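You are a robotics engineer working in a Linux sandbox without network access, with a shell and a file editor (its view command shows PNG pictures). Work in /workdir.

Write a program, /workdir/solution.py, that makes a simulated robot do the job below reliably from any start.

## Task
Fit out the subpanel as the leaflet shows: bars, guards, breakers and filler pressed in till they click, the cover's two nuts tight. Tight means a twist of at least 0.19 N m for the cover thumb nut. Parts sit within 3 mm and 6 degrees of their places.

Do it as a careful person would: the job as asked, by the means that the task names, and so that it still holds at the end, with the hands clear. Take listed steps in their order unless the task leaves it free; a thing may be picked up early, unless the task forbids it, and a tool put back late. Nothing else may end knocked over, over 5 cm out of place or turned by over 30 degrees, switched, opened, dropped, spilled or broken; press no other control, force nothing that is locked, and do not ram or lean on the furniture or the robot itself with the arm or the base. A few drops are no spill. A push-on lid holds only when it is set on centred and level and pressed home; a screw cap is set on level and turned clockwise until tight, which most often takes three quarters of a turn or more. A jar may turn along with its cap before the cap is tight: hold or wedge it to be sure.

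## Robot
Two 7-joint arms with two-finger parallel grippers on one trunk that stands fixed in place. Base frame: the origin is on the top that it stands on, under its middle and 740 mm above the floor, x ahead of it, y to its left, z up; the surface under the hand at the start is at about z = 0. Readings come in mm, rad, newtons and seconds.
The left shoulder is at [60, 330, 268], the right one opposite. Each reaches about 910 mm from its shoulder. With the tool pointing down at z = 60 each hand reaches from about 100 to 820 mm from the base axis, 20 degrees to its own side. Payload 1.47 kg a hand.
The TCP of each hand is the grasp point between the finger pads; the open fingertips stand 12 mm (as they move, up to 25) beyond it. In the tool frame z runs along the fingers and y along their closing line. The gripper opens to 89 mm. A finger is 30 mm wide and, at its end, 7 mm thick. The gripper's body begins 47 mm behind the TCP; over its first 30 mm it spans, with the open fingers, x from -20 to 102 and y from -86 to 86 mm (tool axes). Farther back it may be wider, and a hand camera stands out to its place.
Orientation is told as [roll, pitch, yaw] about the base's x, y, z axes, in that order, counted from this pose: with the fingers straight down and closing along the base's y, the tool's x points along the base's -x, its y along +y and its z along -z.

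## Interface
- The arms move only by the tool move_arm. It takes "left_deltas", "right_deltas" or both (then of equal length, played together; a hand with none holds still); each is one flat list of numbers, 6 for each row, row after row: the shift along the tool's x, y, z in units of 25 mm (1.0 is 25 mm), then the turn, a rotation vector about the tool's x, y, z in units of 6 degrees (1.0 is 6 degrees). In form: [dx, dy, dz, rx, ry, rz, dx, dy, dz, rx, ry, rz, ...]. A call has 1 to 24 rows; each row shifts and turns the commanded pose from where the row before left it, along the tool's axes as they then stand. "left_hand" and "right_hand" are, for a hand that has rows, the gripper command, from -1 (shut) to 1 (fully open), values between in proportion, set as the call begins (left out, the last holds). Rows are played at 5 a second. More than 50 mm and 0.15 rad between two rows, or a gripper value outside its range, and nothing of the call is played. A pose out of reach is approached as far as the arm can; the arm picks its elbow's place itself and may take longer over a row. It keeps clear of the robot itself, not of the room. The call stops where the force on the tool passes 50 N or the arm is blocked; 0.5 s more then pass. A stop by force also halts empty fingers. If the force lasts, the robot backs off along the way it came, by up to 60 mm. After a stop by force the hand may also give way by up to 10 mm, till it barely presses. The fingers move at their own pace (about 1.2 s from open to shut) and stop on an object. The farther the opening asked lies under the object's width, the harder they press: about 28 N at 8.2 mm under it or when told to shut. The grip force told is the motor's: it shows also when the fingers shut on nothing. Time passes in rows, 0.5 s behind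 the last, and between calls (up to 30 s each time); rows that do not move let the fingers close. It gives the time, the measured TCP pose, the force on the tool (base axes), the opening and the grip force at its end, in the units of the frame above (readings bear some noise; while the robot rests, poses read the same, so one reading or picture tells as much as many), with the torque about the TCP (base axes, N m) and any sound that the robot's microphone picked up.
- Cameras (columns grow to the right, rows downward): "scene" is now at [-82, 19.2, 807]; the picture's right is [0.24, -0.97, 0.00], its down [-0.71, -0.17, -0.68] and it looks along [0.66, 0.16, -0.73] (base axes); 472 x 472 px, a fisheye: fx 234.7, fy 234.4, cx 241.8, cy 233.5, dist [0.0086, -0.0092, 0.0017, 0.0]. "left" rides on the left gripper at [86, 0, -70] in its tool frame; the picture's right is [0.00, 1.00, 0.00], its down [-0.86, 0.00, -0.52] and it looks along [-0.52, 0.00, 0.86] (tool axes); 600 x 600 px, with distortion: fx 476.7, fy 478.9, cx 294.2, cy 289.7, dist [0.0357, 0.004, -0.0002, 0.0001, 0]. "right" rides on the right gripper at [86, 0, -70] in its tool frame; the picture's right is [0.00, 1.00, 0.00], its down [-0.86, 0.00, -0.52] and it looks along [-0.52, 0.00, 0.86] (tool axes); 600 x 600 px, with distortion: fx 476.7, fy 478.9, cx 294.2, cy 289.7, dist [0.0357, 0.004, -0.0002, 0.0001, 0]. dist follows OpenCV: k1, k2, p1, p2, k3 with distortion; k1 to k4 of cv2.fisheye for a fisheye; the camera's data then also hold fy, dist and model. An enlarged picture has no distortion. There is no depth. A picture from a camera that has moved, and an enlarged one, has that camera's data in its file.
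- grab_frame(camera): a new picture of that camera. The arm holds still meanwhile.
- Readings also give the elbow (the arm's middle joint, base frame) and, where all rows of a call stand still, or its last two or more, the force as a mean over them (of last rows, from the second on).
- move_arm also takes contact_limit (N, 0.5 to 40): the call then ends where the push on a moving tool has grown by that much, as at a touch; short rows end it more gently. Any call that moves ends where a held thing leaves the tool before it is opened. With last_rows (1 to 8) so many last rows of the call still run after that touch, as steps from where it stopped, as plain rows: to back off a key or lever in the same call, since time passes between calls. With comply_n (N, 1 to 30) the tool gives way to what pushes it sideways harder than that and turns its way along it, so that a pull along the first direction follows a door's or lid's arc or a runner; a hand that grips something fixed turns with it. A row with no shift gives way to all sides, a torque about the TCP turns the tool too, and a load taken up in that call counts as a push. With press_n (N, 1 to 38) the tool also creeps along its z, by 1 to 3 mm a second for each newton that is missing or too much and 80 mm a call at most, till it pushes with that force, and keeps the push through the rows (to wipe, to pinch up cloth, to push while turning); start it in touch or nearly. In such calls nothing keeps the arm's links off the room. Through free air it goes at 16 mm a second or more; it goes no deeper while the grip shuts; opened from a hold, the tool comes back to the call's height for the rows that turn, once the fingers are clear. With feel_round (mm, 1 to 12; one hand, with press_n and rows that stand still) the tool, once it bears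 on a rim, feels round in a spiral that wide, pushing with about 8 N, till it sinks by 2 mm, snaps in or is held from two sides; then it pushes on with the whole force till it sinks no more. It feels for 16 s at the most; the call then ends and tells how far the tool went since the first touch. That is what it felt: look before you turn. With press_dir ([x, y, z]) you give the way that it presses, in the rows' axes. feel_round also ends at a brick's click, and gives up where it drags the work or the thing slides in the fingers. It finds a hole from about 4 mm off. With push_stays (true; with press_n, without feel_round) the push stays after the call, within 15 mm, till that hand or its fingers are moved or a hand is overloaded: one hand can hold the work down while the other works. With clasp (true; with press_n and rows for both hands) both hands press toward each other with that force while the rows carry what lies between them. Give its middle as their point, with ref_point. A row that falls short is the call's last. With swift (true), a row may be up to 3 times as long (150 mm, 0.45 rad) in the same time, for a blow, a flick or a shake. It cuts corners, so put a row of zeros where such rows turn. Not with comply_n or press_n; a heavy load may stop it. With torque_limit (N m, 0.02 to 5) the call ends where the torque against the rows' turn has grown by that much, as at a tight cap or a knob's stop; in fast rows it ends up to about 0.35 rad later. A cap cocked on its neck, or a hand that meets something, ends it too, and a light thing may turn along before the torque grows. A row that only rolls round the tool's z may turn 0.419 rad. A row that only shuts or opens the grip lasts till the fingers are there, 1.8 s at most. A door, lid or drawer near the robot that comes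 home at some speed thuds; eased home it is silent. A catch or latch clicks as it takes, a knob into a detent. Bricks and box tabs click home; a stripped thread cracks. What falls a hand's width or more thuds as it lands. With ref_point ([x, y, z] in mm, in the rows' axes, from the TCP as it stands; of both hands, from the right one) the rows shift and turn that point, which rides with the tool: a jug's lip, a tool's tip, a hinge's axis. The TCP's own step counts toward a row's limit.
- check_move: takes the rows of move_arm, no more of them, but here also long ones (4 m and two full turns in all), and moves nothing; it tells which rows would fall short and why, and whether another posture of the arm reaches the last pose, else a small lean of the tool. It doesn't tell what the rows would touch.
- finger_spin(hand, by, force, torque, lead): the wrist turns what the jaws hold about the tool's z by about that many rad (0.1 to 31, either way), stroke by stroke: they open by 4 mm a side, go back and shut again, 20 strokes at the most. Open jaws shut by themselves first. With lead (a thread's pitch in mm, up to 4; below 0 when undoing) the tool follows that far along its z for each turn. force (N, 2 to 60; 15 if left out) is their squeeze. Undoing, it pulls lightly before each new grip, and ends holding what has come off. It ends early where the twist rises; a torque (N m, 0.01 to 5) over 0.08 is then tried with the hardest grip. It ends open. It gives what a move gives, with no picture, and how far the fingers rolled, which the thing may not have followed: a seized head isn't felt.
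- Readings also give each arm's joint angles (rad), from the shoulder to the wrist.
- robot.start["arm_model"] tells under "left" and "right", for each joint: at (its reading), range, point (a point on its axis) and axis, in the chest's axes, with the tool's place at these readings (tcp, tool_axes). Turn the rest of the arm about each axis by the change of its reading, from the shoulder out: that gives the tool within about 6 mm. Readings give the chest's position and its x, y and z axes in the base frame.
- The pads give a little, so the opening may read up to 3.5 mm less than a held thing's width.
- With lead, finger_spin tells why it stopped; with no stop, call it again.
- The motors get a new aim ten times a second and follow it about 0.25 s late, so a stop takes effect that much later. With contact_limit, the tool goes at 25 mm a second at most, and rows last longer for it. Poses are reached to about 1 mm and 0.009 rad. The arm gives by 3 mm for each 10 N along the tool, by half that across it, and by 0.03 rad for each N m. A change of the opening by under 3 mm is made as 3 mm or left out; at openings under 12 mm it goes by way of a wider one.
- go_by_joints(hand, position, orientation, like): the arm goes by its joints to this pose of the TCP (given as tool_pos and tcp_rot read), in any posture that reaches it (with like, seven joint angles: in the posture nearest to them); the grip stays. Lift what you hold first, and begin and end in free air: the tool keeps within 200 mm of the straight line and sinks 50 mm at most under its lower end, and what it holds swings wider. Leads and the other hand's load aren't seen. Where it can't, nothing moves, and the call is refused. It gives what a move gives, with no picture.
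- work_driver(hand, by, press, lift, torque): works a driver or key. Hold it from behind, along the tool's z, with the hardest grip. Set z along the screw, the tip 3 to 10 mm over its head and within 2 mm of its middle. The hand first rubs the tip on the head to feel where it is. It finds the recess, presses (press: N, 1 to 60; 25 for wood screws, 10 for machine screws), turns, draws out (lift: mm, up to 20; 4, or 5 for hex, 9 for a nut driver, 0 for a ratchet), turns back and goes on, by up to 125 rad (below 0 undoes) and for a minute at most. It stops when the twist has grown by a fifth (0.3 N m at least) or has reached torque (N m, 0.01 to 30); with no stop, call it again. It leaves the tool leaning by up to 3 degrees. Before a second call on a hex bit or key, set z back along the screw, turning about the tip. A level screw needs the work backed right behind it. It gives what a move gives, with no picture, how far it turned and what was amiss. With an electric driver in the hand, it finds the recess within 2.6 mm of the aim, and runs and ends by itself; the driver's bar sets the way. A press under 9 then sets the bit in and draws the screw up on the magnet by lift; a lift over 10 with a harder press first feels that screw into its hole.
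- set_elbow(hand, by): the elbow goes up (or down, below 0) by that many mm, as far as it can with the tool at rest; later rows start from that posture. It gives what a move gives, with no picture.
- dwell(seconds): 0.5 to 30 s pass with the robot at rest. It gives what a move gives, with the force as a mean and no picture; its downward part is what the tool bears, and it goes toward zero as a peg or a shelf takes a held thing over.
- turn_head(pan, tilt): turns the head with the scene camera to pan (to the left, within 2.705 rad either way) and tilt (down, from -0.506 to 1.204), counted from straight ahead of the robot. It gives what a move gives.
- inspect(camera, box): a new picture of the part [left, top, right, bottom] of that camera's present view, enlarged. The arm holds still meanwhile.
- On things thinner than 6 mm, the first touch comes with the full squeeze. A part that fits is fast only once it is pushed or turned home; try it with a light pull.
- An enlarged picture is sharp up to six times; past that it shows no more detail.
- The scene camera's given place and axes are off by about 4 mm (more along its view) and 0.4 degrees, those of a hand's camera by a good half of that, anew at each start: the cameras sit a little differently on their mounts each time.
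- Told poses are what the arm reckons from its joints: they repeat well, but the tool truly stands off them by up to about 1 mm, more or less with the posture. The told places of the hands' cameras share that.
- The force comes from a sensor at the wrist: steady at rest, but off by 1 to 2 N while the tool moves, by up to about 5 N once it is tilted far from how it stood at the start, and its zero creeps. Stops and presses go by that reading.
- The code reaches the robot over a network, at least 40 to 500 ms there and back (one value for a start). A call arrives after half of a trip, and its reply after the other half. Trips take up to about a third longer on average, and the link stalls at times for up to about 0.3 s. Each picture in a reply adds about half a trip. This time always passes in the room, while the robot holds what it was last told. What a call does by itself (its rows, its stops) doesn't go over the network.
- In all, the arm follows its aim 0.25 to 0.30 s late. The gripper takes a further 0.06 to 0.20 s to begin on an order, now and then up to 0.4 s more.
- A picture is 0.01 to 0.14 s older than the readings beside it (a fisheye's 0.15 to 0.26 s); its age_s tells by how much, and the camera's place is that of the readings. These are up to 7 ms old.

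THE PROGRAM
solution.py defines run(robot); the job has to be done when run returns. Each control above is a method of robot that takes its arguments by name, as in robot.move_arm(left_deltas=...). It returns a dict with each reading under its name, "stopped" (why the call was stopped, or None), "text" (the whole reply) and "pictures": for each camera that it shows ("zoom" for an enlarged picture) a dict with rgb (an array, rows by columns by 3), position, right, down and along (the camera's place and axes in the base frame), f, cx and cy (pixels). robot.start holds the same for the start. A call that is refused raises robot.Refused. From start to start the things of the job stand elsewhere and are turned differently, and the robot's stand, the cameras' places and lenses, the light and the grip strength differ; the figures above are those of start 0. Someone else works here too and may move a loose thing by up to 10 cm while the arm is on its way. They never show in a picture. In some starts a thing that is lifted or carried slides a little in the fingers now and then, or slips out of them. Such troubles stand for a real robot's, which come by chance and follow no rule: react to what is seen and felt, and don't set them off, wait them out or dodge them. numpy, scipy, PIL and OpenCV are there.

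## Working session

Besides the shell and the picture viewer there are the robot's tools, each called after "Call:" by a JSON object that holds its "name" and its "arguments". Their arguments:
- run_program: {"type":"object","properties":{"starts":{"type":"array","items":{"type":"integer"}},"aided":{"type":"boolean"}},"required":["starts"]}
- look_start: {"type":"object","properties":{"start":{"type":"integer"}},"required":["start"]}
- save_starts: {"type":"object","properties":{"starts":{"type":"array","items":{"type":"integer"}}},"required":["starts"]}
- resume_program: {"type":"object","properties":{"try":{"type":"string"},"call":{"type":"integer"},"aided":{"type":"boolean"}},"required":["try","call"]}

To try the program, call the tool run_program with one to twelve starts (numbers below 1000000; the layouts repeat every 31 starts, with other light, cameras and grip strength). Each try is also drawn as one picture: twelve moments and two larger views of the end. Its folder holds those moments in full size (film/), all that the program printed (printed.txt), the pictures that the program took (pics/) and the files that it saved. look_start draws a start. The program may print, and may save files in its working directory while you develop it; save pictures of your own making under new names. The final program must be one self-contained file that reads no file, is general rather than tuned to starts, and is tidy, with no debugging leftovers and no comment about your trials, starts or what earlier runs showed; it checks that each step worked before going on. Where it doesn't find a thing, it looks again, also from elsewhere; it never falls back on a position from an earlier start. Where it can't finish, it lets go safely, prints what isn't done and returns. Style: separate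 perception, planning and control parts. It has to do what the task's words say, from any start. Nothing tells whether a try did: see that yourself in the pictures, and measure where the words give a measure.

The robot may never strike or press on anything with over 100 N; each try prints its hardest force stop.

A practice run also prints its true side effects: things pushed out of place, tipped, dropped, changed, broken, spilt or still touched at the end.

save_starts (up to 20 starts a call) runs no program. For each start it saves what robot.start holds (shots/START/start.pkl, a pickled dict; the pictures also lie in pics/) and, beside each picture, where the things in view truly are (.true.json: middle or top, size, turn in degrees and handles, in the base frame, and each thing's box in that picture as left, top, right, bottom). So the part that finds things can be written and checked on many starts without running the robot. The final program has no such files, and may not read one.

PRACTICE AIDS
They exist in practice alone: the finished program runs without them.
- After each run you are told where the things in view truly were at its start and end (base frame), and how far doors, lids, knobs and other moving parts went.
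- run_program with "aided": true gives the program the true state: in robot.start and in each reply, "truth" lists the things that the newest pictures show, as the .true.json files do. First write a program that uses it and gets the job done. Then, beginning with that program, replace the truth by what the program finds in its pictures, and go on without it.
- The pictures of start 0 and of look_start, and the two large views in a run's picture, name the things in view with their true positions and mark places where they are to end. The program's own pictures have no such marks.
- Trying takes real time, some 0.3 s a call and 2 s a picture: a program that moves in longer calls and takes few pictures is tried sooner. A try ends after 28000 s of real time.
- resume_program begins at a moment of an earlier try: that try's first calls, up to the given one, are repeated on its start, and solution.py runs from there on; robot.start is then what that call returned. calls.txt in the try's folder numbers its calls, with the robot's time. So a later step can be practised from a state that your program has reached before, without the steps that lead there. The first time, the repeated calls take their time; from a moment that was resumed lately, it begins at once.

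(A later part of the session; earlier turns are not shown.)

View /tmp/m.png

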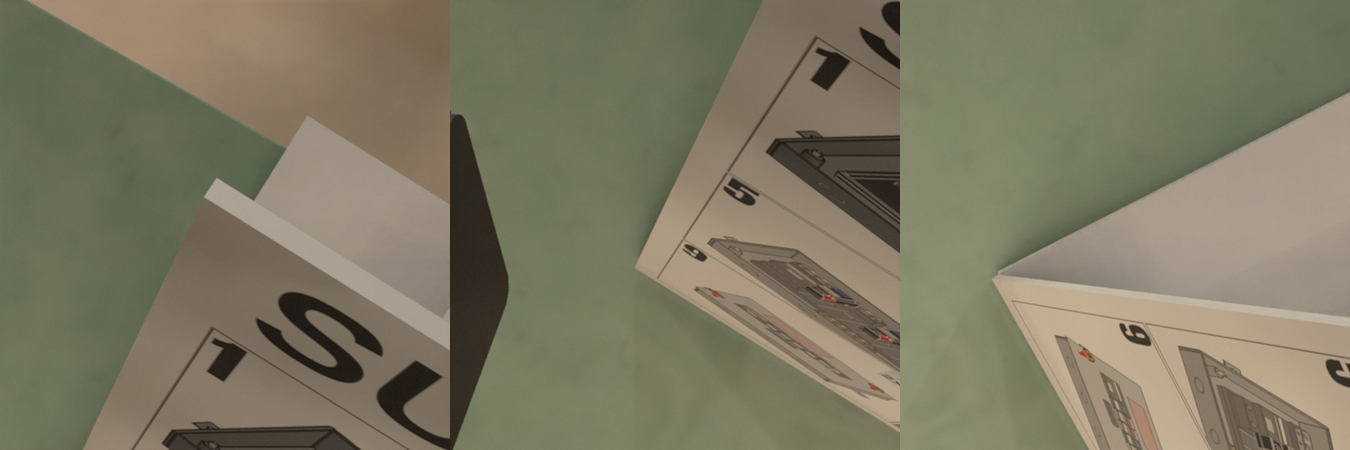

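```bash
cd /workdir; wc -l src/*; cat src/a_geometry.py src/b_models.py
```

```text
   176 src/a_geometry.py
   211 src/b_models.py
   184 src/c_matching.py
   417 src/d_scene.py
    76 src/e_kinematics.py
   414 src/f_planner.py
   195 src/g_control.py
   175 src/h_scout.py
   167 src/i_handling.py
    91 src/j_job.py
  2106 total
import functools
import itertools
import math
from collections import Counter, namedtuple

import cv2
import numpy as np
from scipy.spatial import ConvexHull
from scipy.spatial.transform import Rotation

# =============================================================================
# Geometry: millimetres and radians; a pose is a 4 x 4 matrix
# =============================================================================

X, Y, Z = np.eye(3)
DEG = math.pi / 180


def pose(position=(0, 0, 0), rotation=np.eye(3)):
    T = np.eye(4)
    T[:3, :3], T[:3, 3] = rotation, position
    return T


def shift(x=0.0, y=0.0, z=0.0):
    return pose((x, y, z))


def turn(axis, angle):
    return pose(rotation=Rotation.from_rotvec(np.multiply(axis, angle)).as_matrix())


def flat(x, y, yaw):
    c, s = math.cos(yaw), math.sin(yaw)
    return np.array([[c, -s, 0, x], [s, c, 0, y], [0, 0, 1, 0], [0, 0, 0, 1]])


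def nudge(v):
    """The pose of a shift and a rotation vector, six numbers."""
    return pose(v[:3], Rotation.from_rotvec(v[3:6]).as_matrix())


def inverse(T):
    return pose(-T[:3, :3].T @ T[:3, 3], T[:3, :3].T)


def apply(T, points):
    return np.asarray(points, float) @ T[:3, :3].T + T[:3, 3]


def apply_each(poses, points):
    """The points under each of several poses."""
    return points @ poses[:, :3, :3].transpose(0, 2, 1) + poses[:, None, :3, 3]


def raised(T, by):
    return shift(z=by) @ T


def rotvec(T):
    return Rotation.from_matrix(T[:3, :3]).as_rotvec()


def norm(v):
    return np.linalg.norm(v, axis=-1)


def unit(v):
    return v / np.maximum(norm(v), 1e-9)[..., None]


def wrap(angle):
    return (angle + math.pi) % (2 * math.pi) - math.pi


def heading(v):
    return math.atan2(v[1], v[0])


def block(x, y, z, bevel=0.0):
    """Corners of a block given by three ranges, with all its edges bevelled."""
    spans = np.sort(np.array([x, y, z], float), axis=1)
    middle, half = spans.mean(1), np.diff(spans)[:, 0] / 2
    signs = np.array(list(itertools.product((-1, 1), repeat=3)))
    if not bevel:
        return middle + signs * half
    return np.vstack([middle + signs * (half - bevel * (1 - axis)) for axis in np.eye(3)])


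def extrude(axis, span, outline):
    """Corners of a prism along x (0) or y (1); the outline is in the other of them and z."""
    return np.array([(a, b, z) if axis == 0 else (b, a, z) for a in span for b, z in outline], float)


def lathe(x, y, outline, sides=16):
    """Corners of an upright round body; the outline is in radius and height."""
    angles = np.arange(sides) * 2 * math.pi / sides
    return np.array([(x + r * math.cos(a), y + r * math.sin(a), z) for r, z in outline for a in angles])


def surface(solids, spacing):
    """Points spread over these solids' faces, their corners among them."""
    points = list(solids)
    for a, b, c in np.vstack([solid[ConvexHull(solid).simplices] for solid in solids]):
        count = math.ceil(1.5 * max(norm(b - a), norm(c - a), norm(c - b)) / spacing)
        weights = np.mgrid[:count + 1, :count + 1].reshape(2, -1).T / count
        points.append(a + weights[weights.sum(1) <= 1] @ [b - a, c - a])
    points = np.vstack(points)
    return points[np.unique(np.floor(points / spacing), axis=0, return_index=True)[1]]


class Shape:
    """A union of convex solids, with its edges cut into short pieces for matching."""

    def __init__(self, solids, piece=8.0, marks=()):
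        self.solids = [np.asarray(s, float) for s in solids]
        faces = [self._faces(s) for s in self.solids]
        most = max(map(len, faces))
        self.faces = np.array([np.vstack([f, np.repeat(f[:1], most - len(f), 0)]) for f in faces])
        self.corners = np.vstack(self.solids)
        self.low, self.high = self.corners.min(0), self.corners.max(0)
        edges = [e for s, f in zip(self.solids, faces) for e in self._edges(s, f)]
        edges += [(np.array(a, float), np.array(b, float), n, n) for a, b, n in marks]
        pieces = []
        for number, (a, b, n1, n2) in enumerate(edges):
            count = math.ceil(norm(b - a) / piece)
            for k in range(count):
                pieces.append((a + (b - a) * (k + 0.5) / count, (b - a) / (2 * count), n1, n2, [number] * 3))
        pieces = np.array(pieces)
        middle, _, n1, n2, _ = pieces.transpose(1, 0, 2)
        seam = (self.holds(middle + 0.2 * (n1 - n2)) | self.holds(middle + 0.2 * (n2 - n1))) & ~self.holds(middle + 0.2 * (n1 + n2))
        self.middle, self.half, self.normal1, self.normal2, self.edge = pieces[~seam | (norm(n1 - n2) < 1e-6)].transpose(1, 0, 2)
        bend = (self.normal1 * self.normal2).sum(1)
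        self.smooth = (bend > math.cos(25 * DEG)) & (bend < 0.9999)

    @staticmethod
    def _faces(corners):
        equations = ConvexHull(corners).equations
        return equations[np.unique(equations.round(4), axis=0, return_index=True)[1]]

    @staticmethod
    def _edges(corners, faces):
        on = np.abs(corners @ faces[:, :3].T + faces[:, 3]) < 1e-3
        for i, j in zip(*np.nonzero(np.triu(on.T.astype(int) @ on, 1) >= 2)):
            ends = corners[on[:, i] & on[:, j]]
            along = ends @ np.cross(faces[i, :3], faces[j, :3])
            a, b = ends[along.argmin()], ends[along.argmax()]
            if norm(b - a) > 1.7:
                yield a, b, faces[i, :3], faces[j, :3]

    def holds(self, points, grow=0.0):
        """Which points lie in the shape."""
        inside = np.zeros(points.shape[:-1], bool)
        for faces in self.faces:
            inside |= (points @ faces[:, :3].T + faces[:, 3] < grow).all(-1)
        return inside

    def hides(self, eye, points, grow=-0.15):
        """Which points lie in or behind the shape, seen from the eye (both in its frame)."""
        hidden = np.zeros(len(points), bool)
        for faces in self.faces:
            depth = faces[:, :3] @ eye + faces[:, 3] - grow
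            slope = (points - eye) @ faces[:, :3].T
            cross = -depth / np.where(np.abs(slope) < 1e-9, 1e-9, slope)
            enter = np.where(slope <= -1e-9, cross, 0).max(1)
            leave = np.where(slope > -1e-9, cross, 1).min(1)
            hidden |= np.maximum(enter, 0) < np.minimum(leave, 1)
        return hidden

    def visible(self, eye):
        """Indices of the edge pieces that are seen from the eye."""
        sight = unit(eye - self.middle)
        front1, front2 = (sight * self.normal1).sum(1) > 0, (sight * self.normal2).sum(1) > 0
        index = np.nonzero(np.where(self.smooth, front1 ^ front2, front1 | front2))[0]
        return index[~self.hides(eye, self.middle[index])]



# =============================================================================
# Models: the subpanel, its parts, the leaflet's steps and the gripper.
# The box's x runs to the robot's right and its y away from the robot.
# =============================================================================

SIDES = (-1, 1)


def span(half, middle=0.0):
    return middle - half, middle + half


def ring(middle, radius, normal, sides=10):
    """The rim of a hole, as lines drawn on a face."""
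    spoke = radius * np.roll(normal, 1)
    points = [middle + apply(turn(normal, 2 * math.pi * k / sides), spoke) for k in range(sides)]
    return [(points[k - 1], points[k], normal) for k in range(sides)]


class Kind:
    """A sort of thing: how it looks, how it can lie, and between which faces it can be pinched.

    painted: (paint, solid) pairs.
    ups: those of its axes that can point up when it lies still; so many of the first are the usual ones.
    repeat: how often it looks the same in a full turn about its z.
    pinches: (axis, block): the block's two faces across that axis take the fingers.
    flips: axes about which half a turn leaves its outline nearly the same.
    """

    def __init__(self, name, painted, ups=(Z,), usual=1, repeat=1, pinches=(), flips=(), marks=(), piece=6.0):
        self.name, self.usual, self.repeat, self.pinches = name, usual, repeat, pinches
        self.paints = [paint for paint, _ in painted]
        self.shape = Shape([solid for _, solid in painted], piece, marks)
        self.middle = (self.shape.low + self.shape.high) / 2
        self.radius = norm(self.shape.corners - self.middle).max()
        self.twins = [turn(Z, 2 * math.pi * k / repeat) for k in range(repeat)]
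        self.flips = [pose(self.middle) @ turn(axis, math.pi) @ pose(-self.middle) for axis in flips]
        self.rests = [self._rest(up) for up in ups]

    def _rest(self, up):
        T = turn(X, math.pi) if up[2] < 0 else turn(np.cross(up, Z), math.pi / 2)
        middle = apply(T, self.middle)
        return shift(-middle[0], -middle[1], -apply(T, self.shape.corners)[:, 2].min()) @ T

    def rest_of(self, T):
        """The number of the rest that a thing in this pose is nearest to."""
        return int(np.argmax([max((T @ twin)[2, :3] @ rest[2, :3] for twin in self.twins) for rest in self.rests]))


def breaker(name, half, body, handle, button=False):
    foot = [(-half, 14), (half, 14)] + [(s * (half - inset), z) for s in SIDES for inset, z in ((0, 2.5), (2.3, 0))]
    casing, nose = block(span(half), span(36), (14, 44), 1.2), block(span(half), span(21), (44, 64), 1.2)
    lever = block(span(half - 3), (-2, 7), (64, 73), 1.2)
    painted = [(body, extrude(1, (-36, 13.8), foot)), (body, extrude(1, (18.2, 36), foot)),
               (body, casing), (body, nose), (handle, lever)]
    if button:
        painted.append(("button", block(span(5), (9.5, 17.5), (64, 67), 0.6)))
    whole = block(span(half), span(36), (0, 44))
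    pinches = [(1, whole), (1, nose), (0, whole), (0, block(span(half), span(21), (0, 64))),
               (2, block(span(half - 2), (-21, -2), (0, 64)))]
    return Kind(name, painted, (Z, X, -X, Y, -Y), 3, 1, pinches, [Z])


def bar(name, screws, paint):
    body, places = block(span(7 * screws + 1), span(6.5), (0, 16), 1.2), 14 * np.arange(screws) - 7 * (screws - 1)
    heads = [lathe(x, 0, [(3.9, 16), (3.9, 16.9)], 10) for x in places]
    holes = [line for x in places for s in SIDES for line in ring((x, s * 6.5, 8), 2.1, s * Y, 8)]
    return Kind(name, [(paint, solid) for solid in [body] + heads], (Z, Y, X, -Z), 2, 2, [(axis, body) for axis in range(3)], [X], holes)


def tray(x, y, inner, floor, top, wall, lead, deep):
    """A holder on its pedestal: four walls, each with a sloping lead-in."""
    def section(middle, half, s):
        return [(middle + s * (half + out), z) for out, z in ((0, floor), (wall, floor), (wall, top), (lead, top), (0, top - deep))]
    solids = [block(span(inner[0] + wall, x), span(inner[1] + wall, y), (4, floor), 1)]
    for s in SIDES:
        solids += [extrude(0, span(inner[0], x), section(y, inner[1], s)),
                   extrude(1, span(inner[1] + wall, y), section(x, inner[0], s))]
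    return solids


def bay(number):
    return (number - 4.5) * 25.4


RIM, PLATE = 66.0, 4.0  # the height of the box, and the thickness of its cover
HOLDERS, LUGS, STUDS = [(35, -66), (-60, 66)], [(30, 66), (75, 66)], [(116, 56), (-116, -70)]


def box():
    solids = [block(span(131), span(91), (0, 4))]
    for s in SIDES:
        solids += [block(span(135), (s * 91, s * 95), (0, RIM + 0.3)), block((s * 131, s * 135), span(91), (0, RIM + 0.3)),
                   block((s * 135, s * 157), span(11), (0, 3))]
    solids += tray(0, 0, (101.9, 36.6), 19, 30, 5, 2, 3)
    solids += [extrude(1, span(36.6), [(bay(k + 0.5) + dx, z) for dx, z in ((-2.45, 19), (2.45, 19), (0, 21.6))]) for k in range(2, 8)]
    solids += [extrude(0, span(7, bay(k)), [(14.75, 19), (17.25, 19), (17.25, 28), (16, 31), (14.75, 28)]) for k in range(1, 9)]
    for (x, y), half in zip(HOLDERS, (36.5, 50.5)):
        solids += tray(x, y, (half, 7), 37, 41, 3.5, 1.8, 2)
    for x, y in LUGS:
        solids += [block(span(12, x), span(12, y), (4, 39), 1),
                   np.vstack([block(span(a, x), span(b, y), (39, top)) for a, b, top in ((7, 5, 51), (5, 7, 51), (5, 5, 53))])]
    for x, y in STUDS:
        solids += [lathe(x, y, [(7, 4), (7, RIM)]), lathe(x, y, [(3, RIM), (3, 82), (2, 83)])]
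    return Kind("box", [("steel", solid) for solid in solids], piece=7.93)


def cover():
    plate = [block(span(137), (s * 22.2, s * 97), (0, PLATE)) for s in SIDES]
    plate += [block((s * 103, s * 137), span(22.2), (0, PLATE)) for s in SIDES]
    handle = block(span(28), (-50, -38), (PLATE - 2, 22), 2)
    marks = [line for x, y in STUDS for line in ring((x, y, PLATE), 4, Z, 12)]
    return Kind("cover", [("grey", solid) for solid in plate] + [("dark", handle)], pinches=[(1, handle)], marks=marks, piece=9.0)


def guard():
    walls = [block(span(11), (s * 7.4, s * 11), (0, 15)) for s in SIDES] + [block((s * 7.4, s * 11), span(7.4), (0, 15)) for s in SIDES]
    painted = [("yellow", solid) for solid in walls + [block(span(11), span(11), (15, 19), 0.9)]]
    return Kind("guard", painted, (Z, X, -Z), 1, 4, [(axis, block(span(11), span(11), (0, 19))) for axis in (0, 1)], piece=5.0)


def nut():
    painted = [("brass", lathe(0, 0, [(12, 4.5), (12, 14)], 24)), ("brass", lathe(0, 0, [(7.7, 0), (7.7, 4.5)], 20))]
    pinches = [(1, block(span(4), span(12), (4.5, 14))), (2, block(span(6), span(6), (0, 14)))]
    return Kind("nut", painted, (Z, X, -Z), 1, 24, pinches, marks=ring((0, 0, 0), 4, -Z) + ring((0, 0, 14), 4, Z))


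def filler():
    plug, handle = block(span(10.5), span(21.6), (0, 6)), block(span(6), span(16), (8, 18), 1.2)
    painted = [("dark", plug), ("dark", block(span(12), span(26), (6, 8))), ("dark", handle)]
    return Kind("filler", painted, (Z, X, -Z), 1, 2, [(0, handle), (1, handle), (1, block(span(12), span(26), (3, 11)))], piece=5.0)


BOX, COVER, GUARD, NUT, FILLER = box(), cover(), guard(), nut(), filler()
GROUND_BAR, NEUTRAL_BAR = BARS = bar("ground bar", 5, "brass"), bar("neutral bar", 7, "silver")
MAIN = breaker("main breaker", 25, "dark", "white")
BLUE = breaker("blue breaker", 12, "dark", "blue")
RED = breaker("red breaker", 12, "grey", "red")
FAULT = breaker("ground fault breaker", 12, "white", "dark", button=True)
SLIM_BREAKERS = [BLUE, RED, FAULT]  # these differ in little but their colours
LEAFLET = Kind("leaflet", [("white", extrude(0, span(210), [(-96, 0), (-93, 0), (10, 265), (13, 265)])),
                           ("grey", block(span(210), (-92, 96), (0, 3)))], piece=20.0)
COLUMN = Kind("arm's foot", [("white", lathe(0, 0, [(64, 0), (64, 12)])), ("white", lathe(0, 0, [(50, 12), (50, 330)])),
                             ("white", block((-112, -50), span(22), (15, 70)))], piece=50.0)
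MAST = Kind("mast", [("grey", lathe(0, 0, [(51, 0), (51, 50)])), ("dark", block((-70, 78), span(27), (50, 130))),
                     ("dark", np.vstack([lathe(-5, 0, [(24, 130)]), lathe(-85, 0, [(24, 850)])]))], piece=100.0)
PARTS = [GROUND_BAR, NEUTRAL_BAR, GUARD, MAIN, BLUE, RED, FAULT, NUT, FILLER]

WIDEST = 89.0
CAMERA = pose((86, 0, -70), turn(Y, -0.5434)[:3, :3] @ turn(Z, math.pi / 2)[:3, :3])  # in the tool's frame
PAD = 15.5  # half the width of a finger


def fingertip(width):
    """How far the fingertips stand beyond the TCP at this opening."""
    return math.sqrt(55 ** 2 - (width / 2 - 8.9) ** 2) - 29.5


def fingers(width):
    tip, inner = fingertip(width), width / 2
    solids = []
    for s in SIDES:
        solids += [block(span(PAD), (s * inner, s * (inner + 7)), (tip - 42, tip)),
                   block(span(8.5), (s * (inner + 7), s * (inner + 13)), (tip - 46, tip - 10))]
    return solids


def hand(width):
    """The gripper behind its fingers, with its camera."""
    tip, inner = fingertip(width), width / 2
    link = [(inner + 5, tip - 42), (inner + 16, tip - 42), (inner + 38, tip - 65), (inner + 48, tip - 76), (inner + 36, tip - 86), (inner, tip - 70)]
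    camera = block((73, 117), span(14), (-100, -62))
    return [extrude(0, span(12), [(s * y, z) for y, z in link]) for s in SIDES] + [
        np.vstack([block(span(22), span(50), (-60, -47)), block(span(38), span(45), (-150, -130))]),
        block((-58, -32), span(16), (-120, -82)), camera, np.vstack([block((80, 95), span(8), (-100, -85)), block((30, 40), span(8), (-135, -120))])]


def about_pads(T):
    """A motion about the middle of the pads, in the tool's frame."""
    return shift(z=15) @ T @ shift(z=-15)


def hanging(position, yaw, lean=0.0):
    """A tool pose with the camera toward yaw; lean tips the fingers toward the camera's side."""
    return pose(position) @ turn(Z, yaw) @ turn(X, math.pi) @ turn(Y, lean)


Grip = namedtuple("Grip", "tool width")  # the tool's pose in the thing's frame, and the thing's width there
Step = namedtuple("Step", "name kind seat grips")


def from_above(width, tip, places, yaws=(0, math.pi)):
    """Grips with the fingertips at this height of a part, which leave them room at its seat."""
    return [Grip(hanging((x, y, tip + fingertip(width)), yaw), width) for x, y in places for yaw in yaws]


def leaflet_steps():
    along_bar = from_above(13, 6, [(x, 0) for x in (0, -10, 10, -20, 20)])
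    by_handle = from_above(9, 65, [(0, 2.5)])
    steps = [Step(kind.name, kind, shift(*at, 37), along_bar) for kind, at in zip(BARS, HOLDERS)]
    steps += [Step(f"{which} guard", GUARD, shift(*at, 39), from_above(22, 5, [(0, 0)], (math.pi / 2, -math.pi / 2)))
              for which, at in zip(("left", "right"), LUGS)]
    steps += [Step(MAIN.name, MAIN, shift(bay(1.5), 0, 19), by_handle)]
    steps += [Step(f"{kind.name} in bay {n}", kind, shift(bay(n), 0, 19), by_handle) for kind, n in ((BLUE, 3), (BLUE, 6), (RED, 4), (RED, 5))]
    steps += [Step(FAULT.name, FAULT, shift(bay(7), 0, 19), from_above(42, 46, [(5, 0)]))]
    steps += [Step(COVER.name, COVER, shift(z=RIM), from_above(12, 6.5, [(0, -44)]))]
    steps += [Step(f"{which} nut", NUT, shift(*at, RIM + PLATE), from_above(24, 3.5, [(0, 0)], np.arange(4) * math.pi / 2))
              for which, at in zip(("far", "near"), STUDS)]
    return steps + [Step(FILLER.name, FILLER, shift(bay(8), 0, RIM), from_above(32, 9.5, [(4.5, 0)]))]
```

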